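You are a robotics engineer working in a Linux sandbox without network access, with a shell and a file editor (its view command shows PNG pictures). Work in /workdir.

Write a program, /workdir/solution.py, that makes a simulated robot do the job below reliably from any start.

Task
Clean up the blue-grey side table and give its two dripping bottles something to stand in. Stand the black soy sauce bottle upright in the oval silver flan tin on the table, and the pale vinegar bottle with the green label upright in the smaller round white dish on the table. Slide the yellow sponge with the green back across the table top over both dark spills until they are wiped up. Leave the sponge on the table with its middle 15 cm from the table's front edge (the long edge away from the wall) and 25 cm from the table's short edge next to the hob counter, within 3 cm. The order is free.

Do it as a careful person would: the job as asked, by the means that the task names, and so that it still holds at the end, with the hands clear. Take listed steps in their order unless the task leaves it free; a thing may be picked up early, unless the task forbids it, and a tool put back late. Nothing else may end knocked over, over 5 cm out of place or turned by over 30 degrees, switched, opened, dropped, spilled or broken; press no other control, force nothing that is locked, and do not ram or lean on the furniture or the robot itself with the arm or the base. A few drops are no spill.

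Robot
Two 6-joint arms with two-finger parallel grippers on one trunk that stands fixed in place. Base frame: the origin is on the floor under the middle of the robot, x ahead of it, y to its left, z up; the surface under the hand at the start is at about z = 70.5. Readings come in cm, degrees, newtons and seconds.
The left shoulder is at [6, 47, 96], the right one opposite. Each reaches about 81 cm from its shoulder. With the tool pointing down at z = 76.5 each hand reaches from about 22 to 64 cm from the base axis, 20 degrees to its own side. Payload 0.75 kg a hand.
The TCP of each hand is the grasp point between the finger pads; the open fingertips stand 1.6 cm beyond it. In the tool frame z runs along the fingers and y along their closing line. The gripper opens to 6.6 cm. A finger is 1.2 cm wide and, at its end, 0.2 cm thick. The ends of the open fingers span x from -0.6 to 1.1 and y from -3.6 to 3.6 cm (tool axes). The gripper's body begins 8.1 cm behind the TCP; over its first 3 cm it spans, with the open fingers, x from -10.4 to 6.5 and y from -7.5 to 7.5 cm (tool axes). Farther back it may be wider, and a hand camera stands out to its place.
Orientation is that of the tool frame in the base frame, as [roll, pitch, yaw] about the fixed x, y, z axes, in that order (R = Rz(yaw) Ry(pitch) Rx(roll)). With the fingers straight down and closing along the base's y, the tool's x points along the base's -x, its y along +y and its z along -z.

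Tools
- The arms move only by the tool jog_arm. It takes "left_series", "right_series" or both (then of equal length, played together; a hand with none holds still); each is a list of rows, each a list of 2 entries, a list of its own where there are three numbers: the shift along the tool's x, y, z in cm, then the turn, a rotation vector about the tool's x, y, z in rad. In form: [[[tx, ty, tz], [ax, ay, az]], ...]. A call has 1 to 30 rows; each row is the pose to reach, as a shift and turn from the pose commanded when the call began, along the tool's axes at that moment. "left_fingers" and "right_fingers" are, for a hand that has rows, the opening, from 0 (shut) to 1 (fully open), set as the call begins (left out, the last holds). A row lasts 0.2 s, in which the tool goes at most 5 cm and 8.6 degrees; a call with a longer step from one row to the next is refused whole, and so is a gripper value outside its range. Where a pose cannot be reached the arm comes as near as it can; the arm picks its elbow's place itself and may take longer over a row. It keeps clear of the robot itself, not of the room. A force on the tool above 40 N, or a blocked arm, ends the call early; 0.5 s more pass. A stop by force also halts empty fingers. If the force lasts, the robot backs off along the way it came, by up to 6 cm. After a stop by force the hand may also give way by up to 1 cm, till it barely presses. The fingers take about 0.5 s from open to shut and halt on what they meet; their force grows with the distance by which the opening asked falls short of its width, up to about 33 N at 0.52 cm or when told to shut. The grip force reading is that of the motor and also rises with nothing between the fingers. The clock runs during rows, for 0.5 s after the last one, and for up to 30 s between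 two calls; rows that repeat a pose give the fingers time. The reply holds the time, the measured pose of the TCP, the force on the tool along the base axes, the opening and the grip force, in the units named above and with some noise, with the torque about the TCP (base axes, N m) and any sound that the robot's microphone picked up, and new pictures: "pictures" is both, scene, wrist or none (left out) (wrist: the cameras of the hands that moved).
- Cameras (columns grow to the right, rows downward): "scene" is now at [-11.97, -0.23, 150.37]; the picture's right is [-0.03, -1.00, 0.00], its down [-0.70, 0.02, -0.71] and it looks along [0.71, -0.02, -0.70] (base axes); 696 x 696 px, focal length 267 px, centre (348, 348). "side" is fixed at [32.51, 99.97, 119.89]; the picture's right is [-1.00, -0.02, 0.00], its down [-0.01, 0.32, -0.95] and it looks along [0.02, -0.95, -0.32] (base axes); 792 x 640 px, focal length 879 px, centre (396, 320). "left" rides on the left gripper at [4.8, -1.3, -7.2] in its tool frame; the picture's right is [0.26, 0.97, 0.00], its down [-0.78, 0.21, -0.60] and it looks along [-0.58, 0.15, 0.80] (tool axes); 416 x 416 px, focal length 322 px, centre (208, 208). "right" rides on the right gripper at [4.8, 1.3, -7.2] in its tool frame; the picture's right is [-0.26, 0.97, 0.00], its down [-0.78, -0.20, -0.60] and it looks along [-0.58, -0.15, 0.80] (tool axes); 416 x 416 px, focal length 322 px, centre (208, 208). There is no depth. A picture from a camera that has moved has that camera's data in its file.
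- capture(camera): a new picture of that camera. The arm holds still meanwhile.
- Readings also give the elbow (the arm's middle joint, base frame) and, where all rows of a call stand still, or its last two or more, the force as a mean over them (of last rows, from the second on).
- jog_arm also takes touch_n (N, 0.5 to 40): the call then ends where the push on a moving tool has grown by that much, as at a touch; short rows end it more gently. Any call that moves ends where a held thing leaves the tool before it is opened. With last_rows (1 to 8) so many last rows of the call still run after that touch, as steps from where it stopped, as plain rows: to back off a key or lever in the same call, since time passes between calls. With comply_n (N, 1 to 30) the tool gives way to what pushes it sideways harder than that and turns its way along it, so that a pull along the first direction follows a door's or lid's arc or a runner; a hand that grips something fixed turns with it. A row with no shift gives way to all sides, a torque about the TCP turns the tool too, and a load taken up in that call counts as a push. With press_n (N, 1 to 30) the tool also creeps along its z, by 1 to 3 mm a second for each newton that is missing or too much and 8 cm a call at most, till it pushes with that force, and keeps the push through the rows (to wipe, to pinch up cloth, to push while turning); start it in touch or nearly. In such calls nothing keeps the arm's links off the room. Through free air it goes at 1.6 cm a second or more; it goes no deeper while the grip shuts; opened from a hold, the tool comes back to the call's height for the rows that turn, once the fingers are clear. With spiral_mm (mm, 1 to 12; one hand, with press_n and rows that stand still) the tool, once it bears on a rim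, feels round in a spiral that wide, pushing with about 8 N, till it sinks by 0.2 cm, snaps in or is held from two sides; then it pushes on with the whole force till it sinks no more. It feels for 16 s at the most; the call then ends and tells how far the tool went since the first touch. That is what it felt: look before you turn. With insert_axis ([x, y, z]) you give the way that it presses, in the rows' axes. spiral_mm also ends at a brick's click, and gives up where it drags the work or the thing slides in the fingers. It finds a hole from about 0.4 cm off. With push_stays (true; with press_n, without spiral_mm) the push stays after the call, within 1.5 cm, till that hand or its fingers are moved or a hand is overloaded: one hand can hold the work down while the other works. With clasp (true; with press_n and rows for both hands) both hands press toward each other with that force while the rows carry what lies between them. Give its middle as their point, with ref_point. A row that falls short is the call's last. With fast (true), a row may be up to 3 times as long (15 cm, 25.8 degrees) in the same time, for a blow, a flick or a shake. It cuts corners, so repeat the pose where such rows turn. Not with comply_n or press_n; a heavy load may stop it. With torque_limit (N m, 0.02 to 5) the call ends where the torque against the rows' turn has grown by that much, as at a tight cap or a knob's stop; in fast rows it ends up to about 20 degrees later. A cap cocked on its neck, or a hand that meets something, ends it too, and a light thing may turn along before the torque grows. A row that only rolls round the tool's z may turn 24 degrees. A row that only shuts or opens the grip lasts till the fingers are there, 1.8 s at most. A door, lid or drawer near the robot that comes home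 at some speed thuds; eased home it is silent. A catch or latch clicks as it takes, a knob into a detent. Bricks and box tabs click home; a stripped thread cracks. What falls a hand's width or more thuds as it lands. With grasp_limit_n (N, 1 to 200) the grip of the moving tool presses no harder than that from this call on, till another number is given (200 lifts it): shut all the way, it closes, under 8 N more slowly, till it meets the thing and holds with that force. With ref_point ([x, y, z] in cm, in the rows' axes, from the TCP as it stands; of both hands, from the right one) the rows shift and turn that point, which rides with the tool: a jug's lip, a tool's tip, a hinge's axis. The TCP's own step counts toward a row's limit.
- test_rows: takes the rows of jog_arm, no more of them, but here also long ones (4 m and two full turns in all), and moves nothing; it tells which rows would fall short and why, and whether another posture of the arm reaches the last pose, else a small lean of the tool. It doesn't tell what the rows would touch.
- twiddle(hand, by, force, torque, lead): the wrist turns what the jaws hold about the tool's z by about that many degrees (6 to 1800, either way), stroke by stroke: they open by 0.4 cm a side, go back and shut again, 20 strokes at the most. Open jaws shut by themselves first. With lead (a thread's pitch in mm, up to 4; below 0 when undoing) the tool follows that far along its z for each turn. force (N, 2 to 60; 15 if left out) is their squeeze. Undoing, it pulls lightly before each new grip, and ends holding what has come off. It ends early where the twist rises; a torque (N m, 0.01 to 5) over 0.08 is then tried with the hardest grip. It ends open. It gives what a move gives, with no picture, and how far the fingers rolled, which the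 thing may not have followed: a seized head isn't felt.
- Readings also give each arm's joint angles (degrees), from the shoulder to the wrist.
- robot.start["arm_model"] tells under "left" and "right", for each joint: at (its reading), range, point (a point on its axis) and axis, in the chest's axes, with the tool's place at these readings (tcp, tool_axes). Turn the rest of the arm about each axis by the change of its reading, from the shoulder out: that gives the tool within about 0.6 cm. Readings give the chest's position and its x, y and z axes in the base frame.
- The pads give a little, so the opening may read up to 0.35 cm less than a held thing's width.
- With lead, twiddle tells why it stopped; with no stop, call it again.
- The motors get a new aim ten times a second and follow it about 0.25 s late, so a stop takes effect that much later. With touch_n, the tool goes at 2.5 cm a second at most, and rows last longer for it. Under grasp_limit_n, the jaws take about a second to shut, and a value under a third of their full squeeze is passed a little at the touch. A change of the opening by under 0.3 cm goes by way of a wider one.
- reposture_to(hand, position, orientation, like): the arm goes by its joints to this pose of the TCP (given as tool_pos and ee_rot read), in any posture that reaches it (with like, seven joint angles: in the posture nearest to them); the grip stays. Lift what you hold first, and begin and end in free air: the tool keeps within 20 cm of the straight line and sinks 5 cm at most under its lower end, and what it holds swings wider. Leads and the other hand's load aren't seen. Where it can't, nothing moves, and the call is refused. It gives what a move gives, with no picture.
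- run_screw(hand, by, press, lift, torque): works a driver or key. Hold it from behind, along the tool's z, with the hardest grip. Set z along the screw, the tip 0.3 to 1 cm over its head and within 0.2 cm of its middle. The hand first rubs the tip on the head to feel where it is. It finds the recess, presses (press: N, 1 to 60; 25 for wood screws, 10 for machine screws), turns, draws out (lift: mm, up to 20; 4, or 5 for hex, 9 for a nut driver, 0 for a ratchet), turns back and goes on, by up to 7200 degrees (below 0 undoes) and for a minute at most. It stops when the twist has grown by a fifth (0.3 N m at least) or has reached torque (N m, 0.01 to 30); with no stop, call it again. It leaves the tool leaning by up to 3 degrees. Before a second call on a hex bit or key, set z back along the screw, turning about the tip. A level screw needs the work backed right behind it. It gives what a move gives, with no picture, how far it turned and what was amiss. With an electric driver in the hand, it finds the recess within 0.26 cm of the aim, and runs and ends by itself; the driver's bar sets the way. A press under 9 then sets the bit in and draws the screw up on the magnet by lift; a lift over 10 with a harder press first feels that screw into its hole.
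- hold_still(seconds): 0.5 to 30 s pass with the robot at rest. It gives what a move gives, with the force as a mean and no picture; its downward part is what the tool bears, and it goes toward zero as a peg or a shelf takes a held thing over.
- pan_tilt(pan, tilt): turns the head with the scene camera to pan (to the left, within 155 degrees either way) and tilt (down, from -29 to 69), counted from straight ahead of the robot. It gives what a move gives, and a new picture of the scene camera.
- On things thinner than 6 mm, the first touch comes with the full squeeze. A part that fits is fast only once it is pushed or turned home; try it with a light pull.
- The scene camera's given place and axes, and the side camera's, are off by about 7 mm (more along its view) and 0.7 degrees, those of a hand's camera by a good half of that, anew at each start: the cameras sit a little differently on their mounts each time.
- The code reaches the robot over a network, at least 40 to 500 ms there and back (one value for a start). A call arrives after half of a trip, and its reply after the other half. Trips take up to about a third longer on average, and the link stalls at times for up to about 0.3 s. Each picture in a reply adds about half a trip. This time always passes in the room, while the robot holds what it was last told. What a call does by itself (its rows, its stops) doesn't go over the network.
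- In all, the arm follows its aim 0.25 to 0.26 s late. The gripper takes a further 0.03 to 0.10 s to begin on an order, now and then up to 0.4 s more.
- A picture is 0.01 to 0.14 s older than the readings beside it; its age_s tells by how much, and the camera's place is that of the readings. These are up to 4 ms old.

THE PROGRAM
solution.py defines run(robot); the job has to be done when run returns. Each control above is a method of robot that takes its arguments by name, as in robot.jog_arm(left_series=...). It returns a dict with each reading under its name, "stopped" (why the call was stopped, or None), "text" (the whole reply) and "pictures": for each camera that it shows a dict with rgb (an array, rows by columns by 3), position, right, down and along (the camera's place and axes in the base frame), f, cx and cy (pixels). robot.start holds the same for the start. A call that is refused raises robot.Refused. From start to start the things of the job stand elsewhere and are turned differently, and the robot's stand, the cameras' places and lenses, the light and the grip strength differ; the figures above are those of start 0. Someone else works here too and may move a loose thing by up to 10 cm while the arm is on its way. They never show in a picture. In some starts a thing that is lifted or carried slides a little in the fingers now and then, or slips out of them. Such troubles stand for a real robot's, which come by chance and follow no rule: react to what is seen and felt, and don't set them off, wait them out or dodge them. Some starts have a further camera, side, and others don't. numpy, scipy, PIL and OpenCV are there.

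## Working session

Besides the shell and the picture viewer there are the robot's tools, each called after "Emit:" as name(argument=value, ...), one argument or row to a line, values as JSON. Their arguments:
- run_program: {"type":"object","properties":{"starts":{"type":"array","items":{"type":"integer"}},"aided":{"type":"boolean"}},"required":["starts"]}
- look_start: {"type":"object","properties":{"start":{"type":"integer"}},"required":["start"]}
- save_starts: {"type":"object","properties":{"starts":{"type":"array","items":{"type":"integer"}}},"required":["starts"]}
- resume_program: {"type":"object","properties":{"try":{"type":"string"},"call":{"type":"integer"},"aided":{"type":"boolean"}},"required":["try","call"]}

Start 0 reads:
time_s: 0.0
left_tool_pos: [26.95, 10.78, 106.92]
left_ee_rot: [179.4, -0.3, -180.0]
left_force: [0.4, -0.6, 0.1]
left_torque: [0.03, 0.01, 0.01]
left_width: 6.6
left_grip_force: 0.2
left_joint angles: [59.9, 12.3, 0.0, 72.2, 0.0, 96.1, 59.9]
left_elbow: [12.11, 36.41, 124.0]
right_tool_pos: [33.37, -11.9, 104.4]
right_ee_rot: [-179.5, -0.4, -180.0]
right_force: [0.3, 0.7, -1.0]
right_torque: [-0.03, -0.02, -0.02]
right_width: 6.6
right_grip_force: 0.0
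right_joint angles: [52.1, 17.7, 0.0, 69.2, 0.0, 93.8, 52.0]
right_elbow: [15.09, -35.32, 122.78]
chest position: [-0.01, 0.01, 96.01]
chest axes: [[1.0, 0.0, 0.0], [0.0, 1.0, 0.0], [0.0, 0.0, 1.0]]
head pan, tilt: [-1.5, 44.7]
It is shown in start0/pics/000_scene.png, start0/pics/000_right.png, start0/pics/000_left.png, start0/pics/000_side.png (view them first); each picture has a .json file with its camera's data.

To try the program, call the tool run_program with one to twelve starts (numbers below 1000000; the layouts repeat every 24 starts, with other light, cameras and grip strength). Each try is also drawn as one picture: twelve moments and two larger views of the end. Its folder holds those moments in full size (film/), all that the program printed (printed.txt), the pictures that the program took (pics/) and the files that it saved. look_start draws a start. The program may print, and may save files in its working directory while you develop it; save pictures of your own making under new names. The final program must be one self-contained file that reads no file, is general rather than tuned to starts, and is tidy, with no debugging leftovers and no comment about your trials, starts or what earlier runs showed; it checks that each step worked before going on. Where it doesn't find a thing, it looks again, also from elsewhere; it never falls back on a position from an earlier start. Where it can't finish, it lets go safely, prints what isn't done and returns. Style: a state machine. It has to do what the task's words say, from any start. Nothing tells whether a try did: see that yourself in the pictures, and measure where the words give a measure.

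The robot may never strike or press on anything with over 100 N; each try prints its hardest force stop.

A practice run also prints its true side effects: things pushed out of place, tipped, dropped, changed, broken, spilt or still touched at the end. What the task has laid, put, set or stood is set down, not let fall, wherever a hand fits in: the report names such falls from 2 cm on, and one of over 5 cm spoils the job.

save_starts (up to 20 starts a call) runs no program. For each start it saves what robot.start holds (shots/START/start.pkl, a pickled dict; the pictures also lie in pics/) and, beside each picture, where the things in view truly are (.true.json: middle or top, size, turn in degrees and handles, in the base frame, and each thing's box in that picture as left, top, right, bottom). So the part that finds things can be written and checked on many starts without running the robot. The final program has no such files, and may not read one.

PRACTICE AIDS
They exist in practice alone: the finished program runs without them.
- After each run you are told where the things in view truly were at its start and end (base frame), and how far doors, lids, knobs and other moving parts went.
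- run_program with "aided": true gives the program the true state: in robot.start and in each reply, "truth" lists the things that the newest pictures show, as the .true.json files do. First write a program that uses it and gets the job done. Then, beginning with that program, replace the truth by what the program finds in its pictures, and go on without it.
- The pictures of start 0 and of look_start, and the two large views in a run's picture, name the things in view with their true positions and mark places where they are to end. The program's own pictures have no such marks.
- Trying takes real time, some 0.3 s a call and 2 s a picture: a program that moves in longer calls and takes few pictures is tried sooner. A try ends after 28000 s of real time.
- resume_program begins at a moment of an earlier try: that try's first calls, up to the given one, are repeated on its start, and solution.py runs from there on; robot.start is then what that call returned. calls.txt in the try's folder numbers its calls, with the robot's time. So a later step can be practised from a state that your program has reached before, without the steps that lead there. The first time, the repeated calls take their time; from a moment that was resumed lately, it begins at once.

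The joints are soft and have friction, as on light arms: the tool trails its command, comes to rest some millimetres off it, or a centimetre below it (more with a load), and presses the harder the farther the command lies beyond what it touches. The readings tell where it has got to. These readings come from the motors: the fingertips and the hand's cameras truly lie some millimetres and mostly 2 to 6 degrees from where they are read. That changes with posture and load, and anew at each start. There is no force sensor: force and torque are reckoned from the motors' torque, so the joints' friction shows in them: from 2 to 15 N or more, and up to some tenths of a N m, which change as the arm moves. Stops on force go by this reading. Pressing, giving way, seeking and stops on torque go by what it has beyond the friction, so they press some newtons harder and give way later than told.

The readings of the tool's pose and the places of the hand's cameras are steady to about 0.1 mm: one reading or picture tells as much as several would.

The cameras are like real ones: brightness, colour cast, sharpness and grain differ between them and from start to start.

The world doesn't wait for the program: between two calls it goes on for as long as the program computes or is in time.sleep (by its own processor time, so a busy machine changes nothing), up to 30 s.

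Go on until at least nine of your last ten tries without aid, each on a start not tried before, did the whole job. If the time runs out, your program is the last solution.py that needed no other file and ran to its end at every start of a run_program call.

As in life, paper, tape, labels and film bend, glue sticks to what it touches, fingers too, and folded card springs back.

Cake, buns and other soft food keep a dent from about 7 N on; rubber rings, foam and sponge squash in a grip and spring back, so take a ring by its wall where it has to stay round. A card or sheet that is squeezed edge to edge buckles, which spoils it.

```bash
cd /workdir; ls -laR . | head -50; cat start0/pics/*.json; nproc; free -g; python3 -V
```

```text
.:
total 16
drwxr-xr-x  4 agent agent 4096 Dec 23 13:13 .
drwxr-xr-x 22 root  root  4096 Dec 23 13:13 ..
drwxr-xr-x  2 agent agent 4096 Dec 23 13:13 pics
drwxr-xr-x  3 agent agent 4096 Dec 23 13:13 start0

./pics:
total 8
drwxr-xr-x 2 agent agent 4096 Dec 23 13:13 .
drwxr-xr-x 4 agent agent 4096 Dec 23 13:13 ..

./start0:
total 12
drwxr-xr-x 3 agent agent 4096 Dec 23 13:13 .
drwxr-xr-x 4 agent agent 4096 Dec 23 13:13 ..
drwxr-xr-x 2 agent agent 4096 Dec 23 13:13 pics

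./start0/pics:
total 1560
drwxr-xr-x 2 agent agent   4096 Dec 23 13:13 .
drwxr-xr-x 3 agent agent   4096 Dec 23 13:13 ..
-rw-r--r-- 1 agent agent    194 Jan  1  1970 000_left.json
-rw-r--r-- 1 agent agent 193763 Jan  1  1970 000_left.png
-rw-r--r-- 1 agent agent    199 Jan  1  1970 000_right.json
-rw-r--r-- 1 agent agent 254830 Jan  1  1970 000_right.png
-rw-r--r-- 1 agent agent    198 Jan  1  1970 000_scene.json
-rw-r--r-- 1 agent agent 584989 Jan  1  1970 000_scene.png
-rw-r--r-- 1 agent agent    196 Jan  1  1970 000_side.json
-rw-r--r-- 1 agent agent 529703 Jan  1  1970 000_side.png
{"position": [22.19, 9.44, 114.16], "right": [-0.2562, 0.9666, 0.0101], "down": [0.7784, 0.2001, 0.5949], "along": [0.573, 0.1603, -0.8037], "f": 322.4, "cx": 208.0, "cy": 208.0, "age_s": 0.023}{"position": [28.54, -10.58, 111.67], "right": [0.2556, 0.9667, -0.0112], "down": [0.7795, -0.1992, 0.5938], "along": [0.5718, -0.1606, -0.8045], "f": 322.4, "cx": 208.0, "cy": 208.0, "age_s": 0.036}{"position": [-11.97, -0.23, 150.37], "right": [-0.0264, -0.9997, 0.0], "down": [-0.7033, 0.0186, -0.7107], "along": [0.7104, -0.0188, -0.7035], "f": 266.9, "cx": 348.0, "cy": 348.0, "age_s": 0.045}{"position": [32.51, 99.97, 119.89], "right": [-0.9998, -0.0189, 0.0], "down": [-0.0061, 0.3229, -0.9464], "along": [0.0179, -0.9462, -0.323], "f": 879.2, "cx": 396.0, "cy": 320.0, "age_s": 0.065}2
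               total        used        free      shared  buff/cache   available
Mem:               3           0           3           0           0           3
Swap:              0           0           0
Python 3.13.15
```

View /workdir/start0/pics/000_scene.png

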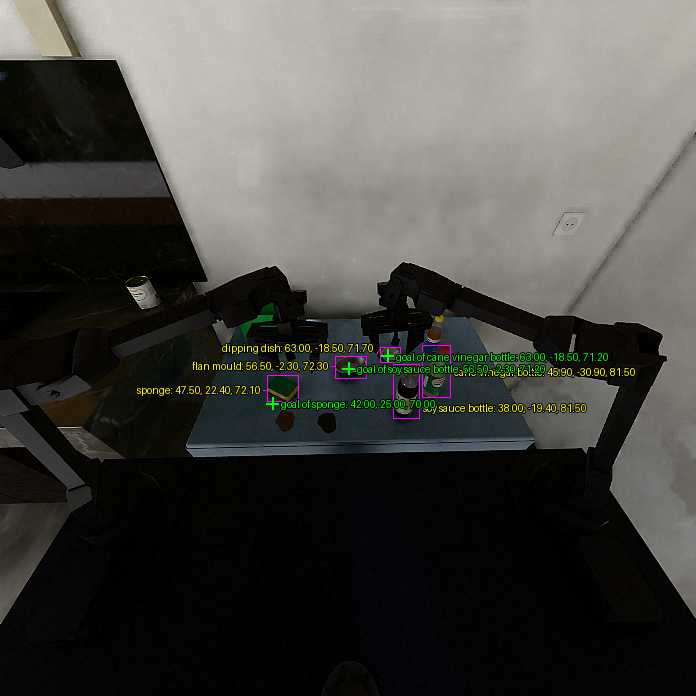

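View /workdir/start0/pics/000_right.png

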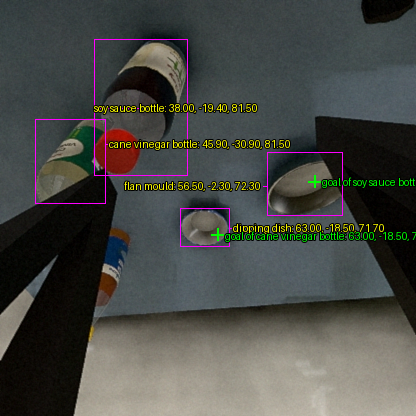

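View /workdir/start0/pics/000_left.png

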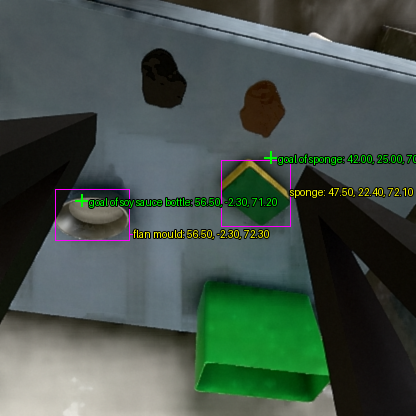

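View /workdir/start0/pics/000_side.png

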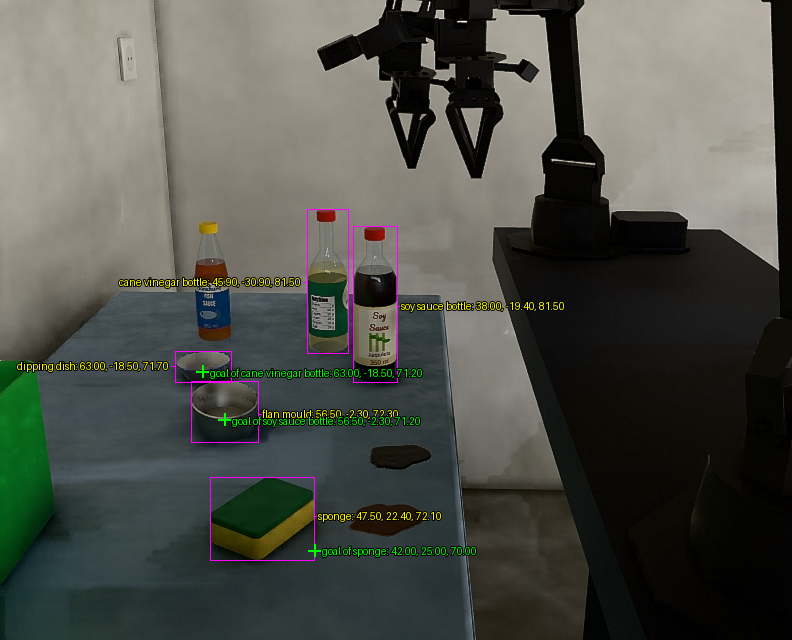

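Emit:
save_starts(
  starts=[0,1,2,3,4,5,6,7,8,9,10,11,12,13,14,15,16,17,18,19],
)

```text
shots/0: start.pkl, pics/000_scene.true.json, pics/000_right.true.json, pics/000_left.true.json, pics/000_side.true.json
shots/1: start.pkl, pics/000_scene.true.json, pics/000_right.true.json, pics/000_left.true.json, pics/000_side.true.json
shots/2: start.pkl, pics/000_scene.true.json, pics/000_right.true.json, pics/000_left.true.json, pics/000_side.true.json
shots/3: start.pkl, pics/000_scene.true.json, pics/000_right.true.json, pics/000_left.true.json, pics/000_side.true.json
shots/4: start.pkl, pics/000_scene.true.json, pics/000_right.true.json, pics/000_left.true.json, pics/000_side.true.json
shots/5: start.pkl, pics/000_scene.true.json, pics/000_right.true.json, pics/000_left.true.json, pics/000_side.true.json
shots/6: start.pkl, pics/000_scene.true.json, pics/000_right.true.json, pics/000_left.true.json, pics/000_side.true.json
shots/7: start.pkl, pics/000_scene.true.json, pics/000_right.true.json, pics/000_left.true.json, pics/000_side.true.json
shots/8: start.pkl, pics/000_scene.true.json, pics/000_right.true.json, pics/000_left.true.json, pics/000_side.true.json
shots/9: start.pkl, pics/000_scene.true.json, pics/000_right.true.json, pics/000_left.true.json, pics/000_side.true.json
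shots/10: start.pkl, pics/000_scene.true.json, pics/000_right.true.json, pics/000_left.true.json, pics/000_side.true.json
shots/11: start.pkl, pics/000_scene.true.json, pics/000_right.true.json, pics/000_left.true.json, pics/000_side.true.json
shots/12: start.pkl, pics/000_scene.true.json, pics/000_right.true.json, pics/000_left.true.json, pics/000_side.true.json
shots/13: start.pkl, pics/000_scene.true.json, pics/000_right.true.json, pics/000_left.true.json, pics/000_side.true.json
shots/14: start.pkl, pics/000_scene.true.json, pics/000_right.true.json, pics/000_left.true.json, pics/000_side.true.json
shots/15: start.pkl, pics/000_scene.true.json, pics/000_right.true.json, pics/000_left.true.json, pics/000_side.true.json
shots/16: start.pkl, pics/000_scene.true.json, pics/000_right.true.json, pics/000_left.true.json, pics/000_side.true.json
shots/17: start.pkl, pics/000_scene.true.json, pics/000_right.true.json, pics/000_left.true.json, pics/000_side.true.json
shots/18: start.pkl, pics/000_scene.true.json, pics/000_right.true.json, pics/000_left.true.json, pics/000_side.true.json
shots/19: start.pkl, pics/000_scene.true.json, pics/000_right.true.json, pics/000_left.true.json, pics/000_side.true.json
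```

```bash
cd /workdir; ls -R shots | head -40; pip list 2>/dev/null
```

```text
shots:
0
1
10
11
12
13
14
15
16
17
18
19
2
3
4
5
6
7
8
9

shots/0:
pics
start.pkl

shots/0/pics:
000_left.json
000_left.png
000_left.true.json
000_right.json
000_right.png
000_right.true.json
000_scene.json
000_scene.png
000_scene.true.json
000_side.json
000_side.png
000_side.true.json
```

```bash
cd /workdir; cat shots/0/pics/000_scene.true.json; echo; python3 -c "
import pickle,numpy as np
s=pickle.load(open('shots/0/start.pkl','rb'))
for k,v in s.items():
    if k!='pictures': print(k,repr(v))
print({k:{a:(b.shape if hasattr(b,'shape') and b.ndim>1 else b) for a,b in v.items()} for k,v in s['pictures'].items()})
import cv2,scipy;print(cv2.__version__,scipy.__version__,np.__version__)
"; python3 -c "import torch" ; python3 -c "import sklearn"; python3 -c "import matplotlib"; python3 -c "import mujoco"; which gcc g++ cc
```

```text
{"time_s": 0.0, "things": [{"name": "soy sauce bottle", "centre": [38.0, -19.4, 81.5], "size": [6.2, 6.2, 22.0], "yaw": -164.0, "tilt": 0, "foot_top_z": [70.5, 92.5], "box": [393, 364, 419, 418]}, {"name": "flan mould", "centre": [56.5, -2.3, 72.3], "size": [12.2, 8.0, 3.6], "yaw": 110.0, "tilt": 0, "foot_top_z": [70.5, 74.1], "box": [335, 356, 366, 378]}, {"name": "cane vinegar bottle", "centre": [45.9, -30.9, 81.5], "size": [6.2, 6.2, 22.0], "yaw": -67.0, "tilt": 0, "foot_top_z": [70.5, 92.5], "box": [422, 345, 450, 397]}, {"name": "dipping dish", "centre": [63.0, -18.5, 71.7], "size": [8.0, 7.6, 2.4], "yaw": 88.0, "tilt": 0, "foot_top_z": [70.5, 72.9], "box": [380, 347, 400, 362]}, {"name": "sponge", "centre": [47.5, 22.4, 72.1], "corners": [[47.8, 17.0, 70.8], [52.3, 24.8, 73.4], [47.2, 27.8, 70.8], [42.7, 20.0, 70.8]], "top_z": 73.7, "box": [267, 375, 298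, 401]}, {"name": "side table top", "top": [58.0, -5.0, 70.5], "size": [54.0, 100.0], "yaw": -180.0}]}
stopped None
text 'time_s: 0.0\nleft_tool_pos: [26.95, 10.78, 106.92]\nleft_ee_rot: [179.4, -0.3, -180.0]\nleft_force: [0.4, -0.6, 0.1]\nleft_torque: [0.03, 0.01, 0.01]\nleft_width: 6.6\nleft_grip_force: 0.2\nleft_joint angles: [59.9, 12.3, 0.0, 72.2, 0.0, 96.1, 59.9]\nleft_elbow: [12.11, 36.41, 124.0]\nright_tool_pos: [33.37, -11.9, 104.4]\nright_ee_rot: [-179.5, -0.4, -180.0]\nright_force: [0.3, 0.7, -1.0]\nright_torque: [-0.03, -0.02, -0.02]\nright_width: 6.6\nright_grip_force: 0.0\nright_joint angles: [52.1, 17.7, 0.0, 69.2, 0.0, 93.8, 52.0]\nright_elbow: [15.09, -35.32, 122.78]\nchest position: [-0.01, 0.01, 96.01]\nchest axes: [[1.0, 0.0, 0.0], [0.0, 1.0, 0.0], [0.0, 0.0, 1.0]]\nhead pan, tilt: [-1.5, 44.7]'
time_s 0.0
left_tool_pos [26.95, 10.78, 106.92]
left_ee_rot [179.4, -0.3, -180.0]
left_force [0.4, -0.6, 0.1]
left_torque [0.03, 0.01, 0.01]
left_width 6.6
left_grip_force 0.2
left_joint angles [59.9, 12.3, 0.0, 72.2, 0.0, 96.1, 59.9]
left_elbow [12.11, 36.41, 124.0]
right_tool_pos [33.37, -11.9, 104.4]
right_ee_rot [-179.5, -0.4, -180.0]
right_force [0.3, 0.7, -1.0]
right_torque [-0.03, -0.02, -0.02]
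right_width 6.6
right_grip_force 0.0
right_joint angles [52.1, 17.7, 0.0, 69.2, 0.0, 93.8, 52.0]
right_elbow [15.09, -35.32, 122.78]
chest position [-0.01, 0.01, 96.01]
chest axes [[1.0, 0.0, 0.0], [0.0, 1.0, 0.0], [0.0, 0.0, 1.0]]
head pan, tilt [-1.5, 44.7]
arm_model {'left': {'at': [59.94, 12.29, 0.0, 72.23, 0.04, 96.13, 59.89], 'range': [[-175.0, 175.0], [-104.0, 70.0], [0.0, 0.0], [2.0, 178.0], [-175.0, 175.0], [-105.0, 126.0], [-175.0, 175.0]], 'point': [[6.0, 47.0, -4.8], [6.0, 47.0, 0.0], [6.0, 47.0, 0.0], [12.11, 36.44, 28.04], [22.09, 19.2, 29.95], [27.07, 10.59, 30.91], [27.01, 10.69, 20.43]], 'axis': [[0.0, 0.0, -1.0], [0.8655, 0.5009, 0.0], [0.0, 0.0, 0.0], [0.8655, 0.5009, 0.0], [-0.4986, 0.8616, -0.0954], [0.8656, 0.5008, -0.0006], [0.0063, -0.0096, 0.9999]], 'slides': [False, False, False, False, False, False, False], 'tcp': [26.95, 10.78, 10.93], 'tool_axes': [[-1.0, 0.0002, 0.0055], [0.0002, 1.0, 0.0096], [-0.0055, 0.0096, -0.9999]]}, 'right': {'at': [52.07, 17.74, 0.0, 69.15, 0.02, 93.81, 52.03], 'range': [[-175.0, 175.0], [-104.0, 70.0], [0.0, 0.0], [2.0, 178.0], [-175.0, 175.0], [-105.0, 126.0], [-175.0, 175.0]], 'point': [[6.0, -47.0, -4.81], [6.0, -47.0, 0.0], [6.0, -47.0, 0.0], [15.11, -35.31, 26.76], [27.38, -19.56, 27.84], [33.52, -11.69, 28.38], [33.44, -11.79, 17.91]], 'axis': [[0.0, 0.0, 1.0], [-0.7888, 0.6146, 0.0], [0.0, 0.0, 0.0], [-0.7888, 0.6146, 0.0], [0.6137, 0.7876, 0.0542], [-0.7888, 0.6146, 0.0003], [-0.0079, -0.0095, -0.9999]], 'slides': [False, False, False, False, False, False, False], 'tcp': [33.37, -11.88, 8.41], 'tool_axes': [[-1.0, 0.0, 0.0071], [-0.0001, 1.0, -0.0095], [-0.0071, -0.0095, -0.9999]]}}
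{'scene': {'position': array([-11.97,  -0.23, 150.37]), 'right': array([-0.0264, -0.9997,  0.    ]), 'down': array([-0.7033,  0.0186, -0.7107]), 'along': array([ 0.7104, -0.0188, -0.7035]), 'f': 266.9, 'cx': 348.0, 'cy': 348.0, 'age_s': 0.045, 'rgb': (696, 696, 3)}, 'right': {'position': array([ 28.54, -10.58, 111.67]), 'right': array([ 0.2556,  0.9667, -0.0112]), 'down': array([ 0.7795, -0.1992,  0.5938]), 'along': array([ 0.5718, -0.1606, -0.8045]), 'f': 322.4, 'cx': 208.0, 'cy': 208.0, 'age_s': 0.036, 'rgb': (416, 416, 3)}, 'left': {'position': array([ 22.19,   9.44, 114.16]), 'right': array([-0.2562,  0.9666,  0.0101]), 'down': array([0.7784, 0.2001, 0.5949]), 'along': array([ 0.573 ,  0.1603, -0.8037]), 'f': 322.4, 'cx': 208.0, 'cy': 208.0, 'age_s': 0.023, 'rgb': (416, 416, 3)}, 'side': {'position': array([ 32.51,  99.97, 119.89]), 'right': array([-0.9998, -0.0189,  0.    ]), 'down': array([-0.0061,  0.3229, -0.9464]), 'along': array([ 0.0179, -0.9462, -0.323 ]), 'f': 879.2, 'cx': 396.0, 'cy': 320.0, 'age_s': 0.065, 'rgb': (640, 792, 3)}}
4.12.0 1.16.1 2.3.5Traceback (most recent call last):
  File "<string>", line 1, in <module>
    import torch
ModuleNotFoundError: No module named 'torch'
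Traceback (most recent call last):
  File "<string>", line 1, in <module>
    import sklearn
ModuleNotFoundError: No module named 'sklearn'
Traceback (most recent call last):
  File "<string>", line 1, in <module>
    import matplotlib
ModuleNotFoundError: No module named 'matplotlib'
which: no gcc in (/usr/local/sbin:/usr/local/bin:/usr/sbin:/usr/bin:/sbin:/bin)
which: no g++ in (/usr/local/sbin:/usr/local/bin:/usr/sbin:/usr/bin:/sbin:/bin)
which: no cc in (/usr/local/sbin:/usr/local/bin:/usr/sbin:/usr/bin:/sbin:/bin)
```

```bash
cd /workdir; python3 -c "
import pickle,json,numpy as np
for i in range(20):
    s=pickle.load(open(f'shots/{i}/start.pkl','rb'))
    print(i,list(s['pictures']),s['left_tool_pos'],s['right_tool_pos'],s.get('chest position'),s.get('chest axes'),s.get('head pan, tilt'),s['pictures']['scene']['position'],[round(p['f']) for p in s['pictures'].values()])
    T={}
    for c in s['pictures']:
        t=json.load(open(f'shots/{i}/pics/000_{c}.true.json'))
        for o in (t if isinstance(t,list) else t.get('things',t)):
            T[o['name']]={k:v for k,v in o.items() if k not in('name','box')}
    for k,v in T.items(): print('    ',k,v)
"
```

```text
0 ['scene', 'right', 'left', 'side'] [26.95, 10.78, 106.92] [33.37, -11.9, 104.4] [-0.01, 0.01, 96.01] [[1.0, 0.0, 0.0], [0.0, 1.0, 0.0], [0.0, 0.0, 1.0]] [-1.5, 44.7] [-11.97  -0.23 150.37] [267, 322, 322, 879]
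     soy sauce bottle {'centre': [38.0, -19.4, 81.5], 'size': [6.2, 6.2, 22.0], 'yaw': -164.0, 'tilt': 0, 'foot_top_z': [70.5, 92.5]}
     flan mould {'centre': [56.5, -2.3, 72.3], 'size': [12.2, 8.0, 3.6], 'yaw': 110.0, 'tilt': 0, 'foot_top_z': [70.5, 74.1]}
     cane vinegar bottle {'centre': [45.9, -30.9, 81.5], 'size': [6.2, 6.2, 22.0], 'yaw': -67.0, 'tilt': 0, 'foot_top_z': [70.5, 92.5]}
     dipping dish {'centre': [63.0, -18.5, 71.7], 'size': [8.0, 7.6, 2.4], 'yaw': 88.0, 'tilt': 0, 'foot_top_z': [70.5, 72.9]}
     sponge {'centre': [47.5, 22.4, 72.1], 'corners': [[47.8, 17.0, 70.8], [52.3, 24.8, 73.4], [47.2, 27.8, 70.8], [42.7, 20.0, 70.8]], 'top_z': 73.7}
     side table top {'top': [58.0, -5.0, 70.5], 'size': [54.0, 100.0], 'yaw': -180.0}
1 ['scene', 'right', 'left', 'side'] [31.71, 15.71, 107.47] [31.67, -15.83, 103.82] [-0.01, 0.0, 96.0] [[1.0, 0.0, 0.0], [0.0, 1.0, 0.0], [0.0, 0.0, 1.0]] [-0.6, 49.9] [-1.247e+01 -8.000e-02  1.496e+02] [261, 322, 322, 879]
     soy sauce bottle {'centre': [36.8, -5.0, 81.5], 'size': [6.2, 6.2, 22.0], 'yaw': -128.0, 'tilt': 0, 'foot_top_z': [70.5, 92.5]}
     flan mould {'centre': [61.1, -5.3, 72.3], 'size': [12.2, 8.0, 3.6], 'yaw': -9.0, 'tilt': 0, 'foot_top_z': [70.5, 74.1]}
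     cane vinegar bottle {'centre': [41.0, -28.7, 81.5], 'size': [6.2, 6.2, 22.0], 'yaw': -37.0, 'tilt': 0, 'foot_top_z': [70.5, 92.5]}
     dipping dish {'centre': [55.4, -22.8, 71.7], 'size': [8.0, 7.6, 2.4], 'yaw': -102.0, 'tilt': 0, 'foot_top_z': [70.5, 72.9]}
     sponge {'centre': [54.1, 8.9, 72.1], 'corners': [[57.6, 4.8, 70.8], [59.2, 10.6, 72.2], [50.6, 13.0, 73.4], [49.0, 7.2, 70.8]], 'top_z': 73.7}
     side table top {'top': [63.0, -5.0, 70.5], 'size': [54.0, 100.0], 'yaw': -180.0}
2 ['scene', 'right', 'left', 'side'] [31.21, 16.78, 107.33] [34.89, -5.99, 99.84] [-0.0, 0.0, 96.02] [[1.0, -0.0004, 0.0], [0.0004, 1.0, 0.0], [0.0, 0.0, 1.0]] [-2.5, 55.8] [-12.85  -0.34 148.38] [278, 322, 322, 879]
     soy sauce bottle {'centre': [43.5, 1.1, 81.5], 'size': [6.2, 6.2, 22.0], 'yaw': -141.0, 'tilt': 0, 'foot_top_z': [70.5, 92.5]}
     flan mould {'centre': [56.6, 7.6, 72.3], 'size': [12.2, 8.0, 3.6], 'yaw': 6.0, 'tilt': 0, 'foot_top_z': [70.5, 74.1]}
     cane vinegar bottle {'centre': [27.8, -29.9, 81.5], 'size': [6.2, 6.2, 22.0], 'yaw': -29.0, 'tilt': 0, 'foot_top_z': [70.5, 92.5]}
     dipping dish {'centre': [46.3, -17.3, 71.7], 'size': [8.0, 7.6, 2.4], 'yaw': 154.0, 'tilt': 0, 'foot_top_z': [70.5, 72.9]}
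     sponge {'centre': [45.9, 23.7, 72.1], 'corners': [[41.7, 20.3, 72.2], [50.6, 21.1, 73.4], [50.1, 27.0, 72.2], [41.2, 26.3, 70.8]], 'top_z': 73.7}
     side table top {'top': [53.0, 0.0, 70.5], 'size': [54.0, 100.0], 'yaw': 180.0}
     fish sauce bottle {'centre': [60.0, -30.0, 80.0], 'size': [5.4, 5.4, 19.0], 'yaw': 180.0, 'tilt': 0, 'foot_top_z': [70.5, 89.5]}
3 ['scene', 'right', 'left', 'side'] [45.43, 34.35, 103.46] [34.02, -9.8, 101.64] [-0.01, -0.03, 96.01] [[1.0, 0.0, 0.0], [0.0, 1.0, 0.0], [0.0, 0.0, 1.0]] [-2.0, 40.2] [-11.6   -0.32 151.07] [263, 322, 322, 739]
     soy sauce bottle {'centre': [38.0, -6.0, 81.5], 'size': [6.2, 6.2, 22.0], 'yaw': -34.0, 'tilt': 0, 'foot_top_z': [70.5, 92.5]}
     flan mould {'centre': [60.3, 7.5, 72.3], 'size': [12.2, 8.0, 3.6], 'yaw': -98.0, 'tilt': 0, 'foot_top_z': [70.5, 74.1]}
     cane vinegar bottle {'centre': [41.5, -23.5, 81.5], 'size': [6.2, 6.2, 22.0], 'yaw': 129.0, 'tilt': 0, 'foot_top_z': [70.5, 92.5]}
     dipping dish {'centre': [48.5, -5.0, 71.7], 'size': [8.0, 7.6, 2.4], 'yaw': -171.0, 'tilt': 0, 'foot_top_z': [70.5, 72.9]}
     sponge {'centre': [58.5, 23.6, 72.1], 'corners': [[57.7, 18.3, 72.2], [63.7, 24.9, 73.4], [59.3, 28.9, 70.8], [53.3, 22.3, 70.8]], 'top_z': 73.7}
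     side table top {'top': [58.0, 0.0, 70.5], 'size': [54.0, 100.0], 'yaw': -180.0}
     utensil caddy {'centre': [75.0, 35.0, 79.0], 'size': [10.0, 22.0, 17.0], 'yaw': -180.0, 'tilt': 0, 'foot_top_z': [70.5, 87.5]}
     fish sauce bottle {'centre': [65.0, -30.0, 80.0], 'size': [5.4, 5.4, 19.0], 'yaw': -180.0, 'tilt': 0, 'foot_top_z': [70.5, 89.5]}
4 ['scene', 'right', 'left', 'side'] [30.25, 18.42, 108.29] [34.49, -7.87, 100.57] [-0.0, 0.02, 96.01] [[1.0, -0.0004, 0.0], [0.0004, 1.0, 0.0], [0.0, 0.0, 1.0]] [0.5, 49.7] [-1.2440e+01  7.0000e-02  1.4963e+02] [336, 322, 322, 879]
     soy sauce bottle {'centre': [31.4, -7.8, 81.5], 'size': [6.2, 6.2, 22.0], 'yaw': -81.0, 'tilt': 0, 'foot_top_z': [70.5, 92.5]}
     flan mould {'centre': [48.5, 5.0, 72.3], 'size': [12.2, 8.0, 3.6], 'yaw': -109.0, 'tilt': 0, 'foot_top_z': [70.5, 74.1]}
     cane vinegar bottle {'centre': [41.6, -20.1, 81.5], 'size': [6.2, 6.2, 22.0], 'yaw': -166.0, 'tilt': 0, 'foot_top_z': [70.5, 92.5]}
     dipping dish {'centre': [58.2, -9.0, 71.7], 'size': [8.0, 7.6, 2.4], 'yaw': -5.0, 'tilt': 0, 'foot_top_z': [70.5, 72.9]}
     sponge {'centre': [47.7, 24.7, 72.1], 'corners': [[47.8, 19.3, 73.4], [52.7, 22.7, 70.8], [47.6, 30.1, 70.8], [42.7, 26.6, 72.2]], 'top_z': 73.7}
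     side table top {'top': [58.0, 0.0, 70.5], 'size': [54.0, 100.0], 'yaw': 180.0}
     fish sauce bottle {'centre': [65.0, -30.0, 80.0], 'size': [5.4, 5.4, 19.0], 'yaw': 180.0, 'tilt': 0, 'foot_top_z': [70.5, 89.5]}
5 ['scene', 'right', 'left', 'side'] [34.61, 7.58, 103.1] [46.16, -29.26, 98.91] [-0.0, 0.01, 96.01] [[1.0, -0.0004, 0.0], [0.0004, 1.0, 0.0], [0.0, 0.0, 1.0]] [-9.4, 45.9] [-12.19  -1.4  150.19] [292, 322, 322, 667]
     soy sauce bottle {'centre': [31.7, -9.1, 81.5], 'size': [6.2, 6.2, 22.0], 'yaw': 105.0, 'tilt': 0, 'foot_top_z': [70.5, 92.5]}
     flan mould {'centre': [51.8, -9.7, 72.3], 'size': [12.2, 8.0, 3.6], 'yaw': -55.0, 'tilt': 0, 'foot_top_z': [70.5, 74.1]}
     cane vinegar bottle {'centre': [40.5, -41.2, 81.5], 'size': [6.2, 6.2, 22.0], 'yaw': 70.0, 'tilt': 0, 'foot_top_z': [70.5, 92.5]}
     dipping dish {'centre': [62.6, -28.9, 71.7], 'size': [8.0, 7.6, 2.4], 'yaw': -73.0, 'tilt': 0, 'foot_top_z': [70.5, 72.9]}
     sponge {'centre': [51.4, 10.1, 72.1], 'corners': [[53.3, 5.0, 73.4], [56.8, 9.9, 70.8], [49.5, 15.1, 70.8], [46.0, 10.3, 70.8]], 'top_z': 73.7}
     side table top {'top': [58.0, -10.0, 70.5], 'size': [54.0, 100.0], 'yaw': 180.0}
     fish sauce bottle {'centre': [65.0, -40.0, 80.0], 'size': [5.4, 5.4, 19.0], 'yaw': 180.0, 'tilt': 0, 'foot_top_z': [70.5, 89.5]}
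6 ['scene', 'right', 'left', 'side'] [45.78, 31.64, 97.91] [33.56, -11.21, 104.3] [-0.0, 0.01, 96.0] [[1.0, -0.0004, 0.0], [0.0004, 1.0, 0.0], [0.0, 0.0, 1.0]] [0.2, 44.7] [-1.1960e+01  4.0000e-02  1.5038e+02] [302, 322, 322, 879]
     soy sauce bottle {'centre': [31.5, -0.7, 81.5], 'size': [6.2, 6.2, 22.0], 'yaw': -98.0, 'tilt': 0, 'foot_top_z': [70.5, 92.5]}
     flan mould {'centre': [55.2, 3.7, 72.3], 'size': [12.2, 8.0, 3.6], 'yaw': -134.0, 'tilt': 0, 'foot_top_z': [70.5, 74.1]}
     cane vinegar bottle {'centre': [35.5, -30.6, 81.5], 'size': [6.2, 6.2, 22.0], 'yaw': 118.0, 'tilt': 0, 'foot_top_z': [70.5, 92.5]}
     dipping dish {'centre': [54.9, -19.6, 71.7], 'size': [8.0, 7.6, 2.4], 'yaw': 130.0, 'tilt': 0, 'foot_top_z': [70.5, 72.9]}
     sponge {'centre': [47.5, 29.4, 72.1], 'corners': [[45.8, 24.3, 72.2], [52.9, 29.8, 73.4], [49.2, 34.5, 70.8], [42.1, 29.0, 70.8]], 'top_z': 73.7}
     side table top {'top': [58.0, 0.0, 70.5], 'size': [54.0, 100.0], 'yaw': 180.0}
     utensil caddy {'centre': [75.0, 35.0, 79.0], 'size': [10.0, 22.0, 17.0], 'yaw': 180.0, 'tilt': 0, 'foot_top_z': [70.5, 87.5]}
7 ['scene', 'right', 'left', 'side'] [34.2, 9.36, 103.39] [37.71, -18.17, 99.41] [-0.02, 0.01, 95.99] [[1.0, -0.0004, 0.0], [0.0004, 1.0, 0.0], [0.0, 0.0, 1.0]] [-9.4, 51.7] [-12.76  -1.31 149.35] [343, 322, 322, 640]
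     soy sauce bottle {'centre': [32.9, -18.0, 81.5], 'size': [6.2, 6.2, 22.0], 'yaw': -112.0, 'tilt': 0, 'foot_top_z': [70.5, 92.5]}
     flan mould {'centre': [53.6, -7.3, 72.3], 'size': [12.2, 8.0, 3.6], 'yaw': 86.0, 'tilt': 0, 'foot_top_z': [70.5, 74.1]}
     cane vinegar bottle {'centre': [32.2, -33.1, 81.5], 'size': [6.2, 6.2, 22.0], 'yaw': 15.0, 'tilt': 0, 'foot_top_z': [70.5, 92.5]}
     dipping dish {'centre': [41.8, -32.8, 71.7], 'size': [8.0, 7.6, 2.4], 'yaw': 82.0, 'tilt': 0, 'foot_top_z': [70.5, 72.9]}
     sponge {'centre': [48.8, 11.1, 72.1], 'corners': [[48.5, 5.7, 72.2], [53.7, 8.8, 70.8], [49.0, 16.5, 70.8], [43.9, 13.4, 70.8]], 'top_z': 73.7}
     side table top {'top': [58.0, -10.0, 70.5], 'size': [54.0, 100.0], 'yaw': 180.0}
     fish sauce bottle {'centre': [65.0, -40.0, 80.0], 'size': [5.4, 5.4, 19.0], 'yaw': 180.0, 'tilt': 0, 'foot_top_z': [70.5, 89.5]}
8 ['scene', 'right', 'left', 'side'] [35.37, 22.48, 107.74] [35.27, -1.91, 95.37] [-0.01, 0.01, 96.0] [[1.0, -0.0004, 0.0], [0.0004, 1.0, 0.0], [0.0, 0.0, 1.0]] [2.4, 57.6] [-13.34   0.31 148.55] [316, 322, 322, 879]
     soy sauce bottle {'centre': [31.6, 2.6, 81.5], 'size': [6.2, 6.2, 22.0], 'yaw': -107.0, 'tilt': 0, 'foot_top_z': [70.5, 92.5]}
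     flan mould {'centre': [64.4, 10.5, 72.3], 'size': [12.2, 8.0, 3.6], 'yaw': 127.0, 'tilt': 0, 'foot_top_z': [70.5, 74.1]}
     cane vinegar bottle {'centre': [45.2, -18.6, 81.5], 'size': [6.2, 6.2, 22.0], 'yaw': -146.0, 'tilt': 0, 'foot_top_z': [70.5, 92.5]}
     dipping dish {'centre': [47.3, -6.1, 71.7], 'size': [8.0, 7.6, 2.4], 'yaw': 13.0, 'tilt': 0, 'foot_top_z': [70.5, 72.9]}
     sponge {'centre': [55.7, 26.5, 72.1], 'corners': [[57.9, 21.5, 72.2], [61.1, 26.6, 70.8], [53.5, 31.4, 70.8], [50.3, 26.4, 70.8]], 'top_z': 73.7}
     side table top {'top': [58.0, 5.0, 70.5], 'size': [54.0, 100.0], 'yaw': 180.0}
     fish sauce bottle {'centre': [65.0, -25.0, 80.0], 'size': [5.4, 5.4, 19.0], 'yaw': 180.0, 'tilt': 0, 'foot_top_z': [70.5, 89.5]}
9 ['scene', 'right', 'left', 'side'] [31.39, 16.45, 105.5] [32.69, -13.63, 103.32] [0.0, -0.02, 96.0] [[1.0, -0.0004, 0.0], [0.0004, 1.0, 0.0], [0.0, 0.0, 1.0]] [-2.0, 44.2] [-11.92  -0.29 150.46] [272, 322, 322, 879]
     soy sauce bottle {'centre': [41.8, -0.8, 81.5], 'size': [6.2, 6.2, 22.0], 'yaw': -177.0, 'tilt': 0, 'foot_top_z': [70.5, 92.5]}
     flan mould {'centre': [60.6, -1.6, 72.3], 'size': [12.2, 8.0, 3.6], 'yaw': 7.0, 'tilt': 0, 'foot_top_z': [70.5, 74.1]}
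     cane vinegar bottle {'centre': [45.0, -27.4, 81.5], 'size': [6.2, 6.2, 22.0], 'yaw': -50.0, 'tilt': 0, 'foot_top_z': [70.5, 92.5]}
     dipping dish {'centre': [57.7, -18.7, 71.7], 'size': [8.0, 7.6, 2.4], 'yaw': 51.0, 'tilt': 0, 'foot_top_z': [70.5, 72.9]}
     sponge {'centre': [61.6, 21.8, 72.1], 'corners': [[59.4, 16.8, 72.2], [65.3, 17.9, 70.8], [63.8, 26.7, 70.8], [57.9, 25.7, 70.8]], 'top_z': 73.7}
     side table top {'top': [63.0, 0.0, 70.5], 'size': [54.0, 100.0], 'yaw': 180.0}
10 ['scene', 'right', 'left', 'side'] [33.46, 11.52, 100.76] [33.62, -11.04, 101.77] [-0.0, -0.0, 96.01] [[1.0, -0.0004, 0.0], [0.0004, 1.0, 0.0], [0.0, 0.0, 1.0]] [-4.7, 60.2] [-13.67  -0.57 148.22] [348, 322, 322, 879]
     soy sauce bottle {'centre': [29.1, -8.4, 81.5], 'size': [6.2, 6.2, 22.0], 'yaw': 19.0, 'tilt': 0, 'foot_top_z': [70.5, 92.5]}
     flan mould {'centre': [59.5, 2.4, 72.3], 'size': [12.2, 8.0, 3.6], 'yaw': 25.0, 'tilt': 0, 'foot_top_z': [70.5, 74.1]}
     cane vinegar bottle {'centre': [29.7, -26.9, 81.5], 'size': [6.2, 6.2, 22.0], 'yaw': 5.0, 'tilt': 0, 'foot_top_z': [70.5, 92.5]}
     dipping dish {'centre': [47.4, -15.3, 71.7], 'size': [8.0, 7.6, 2.4], 'yaw': 153.0, 'tilt': 0, 'foot_top_z': [70.5, 72.9]}
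     sponge {'centre': [41.6, 1.5, 72.1], 'corners': [[41.8, -3.9, 70.8], [46.6, -0.4, 70.8], [41.4, 6.9, 73.4], [36.6, 3.4, 70.8]], 'top_z': 73.7}
     side table top {'top': [53.0, -5.0, 70.5], 'size': [54.0, 100.0], 'yaw': 180.0}
     fish sauce bottle {'centre': [60.0, -35.0, 80.0], 'size': [5.4, 5.4, 19.0], 'yaw': 180.0, 'tilt': 0, 'foot_top_z': [70.5, 89.5]}
11 ['scene', 'right', 'left', 'side'] [36.61, 20.24, 104.48] [28.13, -6.98, 105.46] [-0.02, -0.0, 96.01] [[1.0, -0.0004, 0.0], [0.0004, 1.0, 0.0], [0.0, 0.0, 1.0]] [-1.0, 40.1] [-1.1580e+01 -1.5000e-01  1.5109e+02] [279, 322, 322, 728]
     soy sauce bottle {'centre': [45.3, -13.7, 81.5], 'size': [6.2, 6.2, 22.0], 'yaw': 65.0, 'tilt': 0, 'foot_top_z': [70.5, 92.5]}
     flan mould {'centre': [49.0, 2.2, 72.3], 'size': [12.2, 8.0, 3.6], 'yaw': -86.0, 'tilt': 0, 'foot_top_z': [70.5, 74.1]}
     cane vinegar bottle {'centre': [50.4, -26.2, 81.5], 'size': [6.2, 6.2, 22.0], 'yaw': -136.0, 'tilt': 0, 'foot_top_z': [70.5, 92.5]}
     dipping dish {'centre': [59.1, -10.4, 71.7], 'size': [8.0, 7.6, 2.4], 'yaw': 99.0, 'tilt': 0, 'foot_top_z': [70.5, 72.9]}
     sponge {'centre': [60.9, 16.3, 72.1], 'corners': [[60.1, 10.9, 70.8], [65.5, 13.5, 70.8], [61.7, 21.6, 72.2], [56.3, 19.0, 70.8]], 'top_z': 73.7}
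     side table top {'top': [63.0, 0.0, 70.5], 'size': [54.0, 100.0], 'yaw': 180.0}
12 ['scene', 'right', 'left', 'side'] [34.33, 8.59, 98.35] [37.76, -17.98, 99.94] [0.01, 0.01, 96.0] [[1.0, -0.0004, 0.0], [0.0004, 1.0, 0.0], [0.0, 0.0, 1.0]] [-8.0, 43.1] [-11.91  -1.24 150.62] [322, 322, 322, 879]
     soy sauce bottle {'centre': [36.3, -9.1, 81.5], 'size': [6.2, 6.2, 22.0], 'yaw': -158.0, 'tilt': 0, 'foot_top_z': [70.5, 92.5]}
     flan mould {'centre': [67.7, -16.1, 72.3], 'size': [12.2, 8.0, 3.6], 'yaw': 139.0, 'tilt': 0, 'foot_top_z': [70.5, 74.1]}
     cane vinegar bottle {'centre': [45.4, -34.1, 81.5], 'size': [6.2, 6.2, 22.0], 'yaw': 139.0, 'tilt': 0, 'foot_top_z': [70.5, 92.5]}
     dipping dish {'centre': [58.5, -34.8, 71.7], 'size': [8.0, 7.6, 2.4], 'yaw': 125.0, 'tilt': 0, 'foot_top_z': [70.5, 72.9]}
     sponge {'centre': [63.1, 10.9, 72.1], 'corners': [[64.1, 5.6, 70.8], [67.6, 13.9, 70.8], [62.1, 16.2, 70.8], [58.6, 7.9, 72.2]], 'top_z': 73.7}
     side table top {'top': [63.0, -10.0, 70.5], 'size': [54.0, 100.0], 'yaw': 180.0}
13 ['scene', 'right', 'left', 'side'] [33.65, 11.21, 102.85] [39.12, -14.7, 95.57] [0.01, 0.01, 96.0] [[1.0, -0.0004, 0.0], [0.0004, 1.0, 0.0], [0.0, 0.0, 1.0]] [-8.3, 44.0] [-11.99  -1.26 150.47] [324, 322, 322, 879]
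     soy sauce bottle {'centre': [44.8, -7.3, 81.5], 'size': [6.2, 6.2, 22.0], 'yaw': -86.0, 'tilt': 0, 'foot_top_z': [70.5, 92.5]}
     flan mould {'centre': [56.9, -10.2, 72.3], 'size': [12.2, 8.0, 3.6], 'yaw': -94.0, 'tilt': 0, 'foot_top_z': [70.5, 74.1]}
     cane vinegar bottle {'centre': [36.6, -24.4, 81.5], 'size': [6.2, 6.2, 22.0], 'yaw': 14.0, 'tilt': 0, 'foot_top_z': [70.5, 92.5]}
     dipping dish {'centre': [59.4, -29.9, 71.7], 'size': [8.0, 7.6, 2.4], 'yaw': -28.0, 'tilt': 0, 'foot_top_z': [70.5, 72.9]}
     sponge {'centre': [54.1, 17.5, 72.1], 'corners': [[57.0, 12.9, 70.8], [57.2, 21.9, 70.8], [51.3, 22.1, 70.8], [51.0, 13.1, 72.2]], 'top_z': 73.7}
     side table top {'top': [58.0, -10.0, 70.5], 'size': [54.0, 100.0], 'yaw': 180.0}
     fish sauce bottle {'centre': [65.0, -40.0, 80.0], 'size': [5.4, 5.4, 19.0], 'yaw': 180.0, 'tilt': 0, 'foot_top_z': [70.5, 89.5]}
14 ['scene', 'right', 'left', 'side'] [31.51, 16.23, 105.39] [31.61, -15.98, 106.5] [-0.02, -0.01, 96.01] [[1.0, -0.0004, 0.0], [0.0004, 1.0, 0.0], [0.0, 0.0, 1.0]] [-3.5, 48.6] [-12.35  -0.51 149.8 ] [280, 322, 322, 879]
     soy sauce bottle {'centre': [37.1, -9.1, 81.5], 'size': [6.2, 6.2, 22.0], 'yaw': 86.0, 'tilt': 0, 'foot_top_z': [70.5, 92.5]}
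     flan mould {'centre': [57.7, -3.4, 72.3], 'size': [12.2, 8.0, 3.6], 'yaw': 48.0, 'tilt': 0, 'foot_top_z': [70.5, 74.1]}
     cane vinegar bottle {'centre': [38.7, -28.9, 81.5], 'size': [6.2, 6.2, 22.0], 'yaw': 1.0, 'tilt': 0, 'foot_top_z': [70.5, 92.5]}
     dipping dish {'centre': [56.1, -21.4, 71.7], 'size': [8.0, 7.6, 2.4], 'yaw': 36.0, 'tilt': 0, 'foot_top_z': [70.5, 72.9]}
     sponge {'centre': [50.6, 16.1, 72.1], 'corners': [[47.2, 11.9, 72.2], [55.8, 14.5, 73.4], [54.0, 20.3, 70.8], [45.4, 17.6, 70.8]], 'top_z': 73.7}
     side table top {'top': [58.0, -5.0, 70.5], 'size': [54.0, 100.0], 'yaw': 180.0}
15 ['scene', 'right', 'left', 'side'] [32.86, 13.29, 104.76] [32.66, -13.73, 103.94] [-0.0, -0.01, 96.01] [[1.0, -0.0004, 0.0], [0.0004, 1.0, 0.0], [0.0, 0.0, 1.0]] [-2.6, 49.1] [-12.4   -0.38 149.72] [309, 322, 322, 879]
     soy sauce bottle {'centre': [35.8, -6.7, 81.5], 'size': [6.2, 6.2, 22.0], 'yaw': 33.0, 'tilt': 0, 'foot_top_z': [70.5, 92.5]}
     flan mould {'centre': [56.1, -6.0, 72.3], 'size': [12.2, 8.0, 3.6], 'yaw': 175.0, 'tilt': 0, 'foot_top_z': [70.5, 74.1]}
     cane vinegar bottle {'centre': [44.4, -35.1, 81.5], 'size': [6.2, 6.2, 22.0], 'yaw': -81.0, 'tilt': 0, 'foot_top_z': [70.5, 92.5]}
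     dipping dish {'centre': [62.5, -25.1, 71.7], 'size': [8.0, 7.6, 2.4], 'yaw': 43.0, 'tilt': 0, 'foot_top_z': [70.5, 72.9]}
     sponge {'centre': [59.3, 6.7, 72.1], 'corners': [[63.2, 3.0, 73.4], [64.2, 8.9, 70.8], [55.4, 10.4, 70.8], [54.4, 4.5, 72.2]], 'top_z': 73.7}
     side table top {'top': [63.0, -5.0, 70.5], 'size': [54.0, 100.0], 'yaw': 180.0}
16 ['scene', 'right', 'left', 'side'] [37.47, 18.65, 99.7] [33.58, -11.25, 98.44] [-0.01, 0.0, 96.0] [[1.0, -0.0004, 0.0], [0.0004, 1.0, 0.0], [0.0, 0.0, 1.0]] [-5.4, 52.6] [-12.78  -0.75 149.23] [332, 322, 322, 879]
     soy sauce bottle {'centre': [39.7, -5.8, 81.5], 'size': [6.2, 6.2, 22.0], 'yaw': -114.0, 'tilt': 0, 'foot_top_z': [70.5, 92.5]}
     flan mould {'centre': [54.0, -1.8, 72.3], 'size': [12.2, 8.0, 3.6], 'yaw': -100.0, 'tilt': 0, 'foot_top_z': [70.5, 74.1]}
     cane vinegar bottle {'centre': [41.3, -22.6, 81.5], 'size': [6.2, 6.2, 22.0], 'yaw': -6.0, 'tilt': 0, 'foot_top_z': [70.5, 92.5]}
     dipping dish {'centre': [69.5, -19.2, 71.7], 'size': [8.0, 7.6, 2.4], 'yaw': -110.0, 'tilt': 0, 'foot_top_z': [70.5, 72.9]}
     sponge {'centre': [62.2, 16.6, 72.1], 'corners': [[64.8, 11.9, 70.8], [67.6, 17.2, 70.8], [59.6, 21.3, 73.4], [56.9, 16.0, 70.8]], 'top_z': 73.7}
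     side table top {'top': [63.0, -5.0, 70.5], 'size': [54.0, 100.0], 'yaw': 180.0}
17 ['scene', 'right', 'left', 'side'] [36.34, 20.73, 100.94] [33.15, -12.38, 105.21] [0.0, 0.01, 95.99] [[1.0, -0.0004, 0.0], [0.0004, 1.0, 0.0], [0.0, 0.0, 1.0]] [-0.5, 51.8] [-1.2670e+01 -6.0000e-02  1.4933e+02] [361, 322, 322, 879]
     soy sauce bottle {'centre': [35.1, -6.2, 81.5], 'size': [6.2, 6.2, 22.0], 'yaw': 16.0, 'tilt': 0, 'foot_top_z': [70.5, 92.5]}
     flan mould {'centre': [57.5, 0.0, 72.3], 'size': [12.2, 8.0, 3.6], 'yaw': 78.0, 'tilt': 0, 'foot_top_z': [70.5, 74.1]}
     cane vinegar bottle {'centre': [27.6, -18.5, 81.5], 'size': [6.2, 6.2, 22.0], 'yaw': -66.0, 'tilt': 0, 'foot_top_z': [70.5, 92.5]}
     dipping dish {'centre': [37.4, -16.9, 71.7], 'size': [8.0, 7.6, 2.4], 'yaw': 96.0, 'tilt': 0, 'foot_top_z': [70.5, 72.9]}
     sponge {'centre': [48.8, 17.7, 72.1], 'corners': [[50.7, 12.7, 72.2], [52.7, 21.4, 73.4], [46.9, 22.7, 70.8], [44.9, 14.0, 70.8]], 'top_z': 73.7}
     side table top {'top': [53.0, 0.0, 70.5], 'size': [54.0, 100.0], 'yaw': 180.0}
     fish sauce bottle {'centre': [60.0, -30.0, 80.0], 'size': [5.4, 5.4, 19.0], 'yaw': 180.0, 'tilt': 0, 'foot_top_z': [70.5, 89.5]}
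     utensil caddy {'centre': [70.0, 35.0, 79.0], 'size': [10.0, 22.0, 17.0], 'yaw': 180.0, 'tilt': 0, 'foot_top_z': [70.5, 87.5]}
18 ['scene', 'right', 'left', 'side'] [35.39, 22.37, 104.31] [28.32, -6.28, 104.82] [-0.01, 0.02, 95.99] [[1.0, 0.0, 0.0], [0.0, 1.0, 0.0], [0.0, 0.0, 1.0]] [-0.3, 51.1] [-1.2590e+01 -4.0000e-02  1.4943e+02] [339, 322, 322, 682]
     soy sauce bottle {'centre': [25.8, -0.7, 81.5], 'size': [6.2, 6.2, 22.0], 'yaw': 64.0, 'tilt': 0, 'foot_top_z': [70.5, 92.5]}
     flan mould {'centre': [51.7, 0.9, 72.3], 'size': [12.2, 8.0, 3.6], 'yaw': 10.0, 'tilt': 0, 'foot_top_z': [70.5, 74.1]}
     cane vinegar bottle {'centre': [27.7, -10.3, 81.5], 'size': [6.2, 6.2, 22.0], 'yaw': -176.0, 'tilt': 0, 'foot_top_z': [70.5, 92.5]}
     dipping dish {'centre': [47.4, -16.4, 71.7], 'size': [8.0, 7.6, 2.4], 'yaw': -132.0, 'tilt': 0, 'foot_top_z': [70.5, 72.9]}
     sponge {'centre': [50.3, 18.2, 72.1], 'corners': [[51.7, 13.0, 70.8], [55.6, 17.5, 70.8], [48.9, 23.4, 72.2], [45.0, 18.9, 70.8]], 'top_z': 73.7}
     side table top {'top': [53.0, 0.0, 70.5], 'size': [54.0, 100.0], 'yaw': -180.0}
19 ['scene', 'right', 'left', 'side'] [36.75, 19.92, 97.97] [33.71, -10.85, 102.23] [-0.0, 0.01, 96.02] [[1.0, -0.0004, 0.0], [0.0004, 1.0, 0.0], [0.0, 0.0, 1.0]] [-5.4, 47.7] [-12.28  -0.79 149.93] [283, 322, 322, 879]
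     soy sauce bottle {'centre': [30.5, -10.1, 81.5], 'size': [6.2, 6.2, 22.0], 'yaw': -121.0, 'tilt': 0, 'foot_top_z': [70.5, 92.5]}
     flan mould {'centre': [47.9, -1.4, 72.3], 'size': [12.2, 8.0, 3.6], 'yaw': 53.0, 'tilt': 0, 'foot_top_z': [70.5, 74.1]}
     cane vinegar bottle {'centre': [39.0, -27.6, 81.5], 'size': [6.2, 6.2, 22.0], 'yaw': 153.0, 'tilt': 0, 'foot_top_z': [70.5, 92.5]}
     dipping dish {'centre': [50.1, -24.0, 71.7], 'size': [8.0, 7.6, 2.4], 'yaw': 129.0, 'tilt': 0, 'foot_top_z': [70.5, 72.9]}
     sponge {'centre': [48.1, 22.9, 72.1], 'corners': [[47.9, 17.5, 70.8], [53.2, 24.7, 70.8], [48.4, 28.3, 70.8], [43.0, 21.1, 73.4]], 'top_z': 73.7}
     side table top {'top': [53.0, -5.0, 70.5], 'size': [54.0, 100.0], 'yaw': 180.0}
     utensil caddy {'centre': [70.0, 30.0, 79.0], 'size': [10.0, 22.0, 17.0], 'yaw': 180.0, 'tilt': 0, 'foot_top_z': [70.5, 87.5]}
     fish sauce bottle {'centre': [60.0, -35.0, 80.0], 'size': [5.4, 5.4, 19.0], 'yaw': 180.0, 'tilt': 0, 'foot_top_z': [70.5, 89.5]}
```

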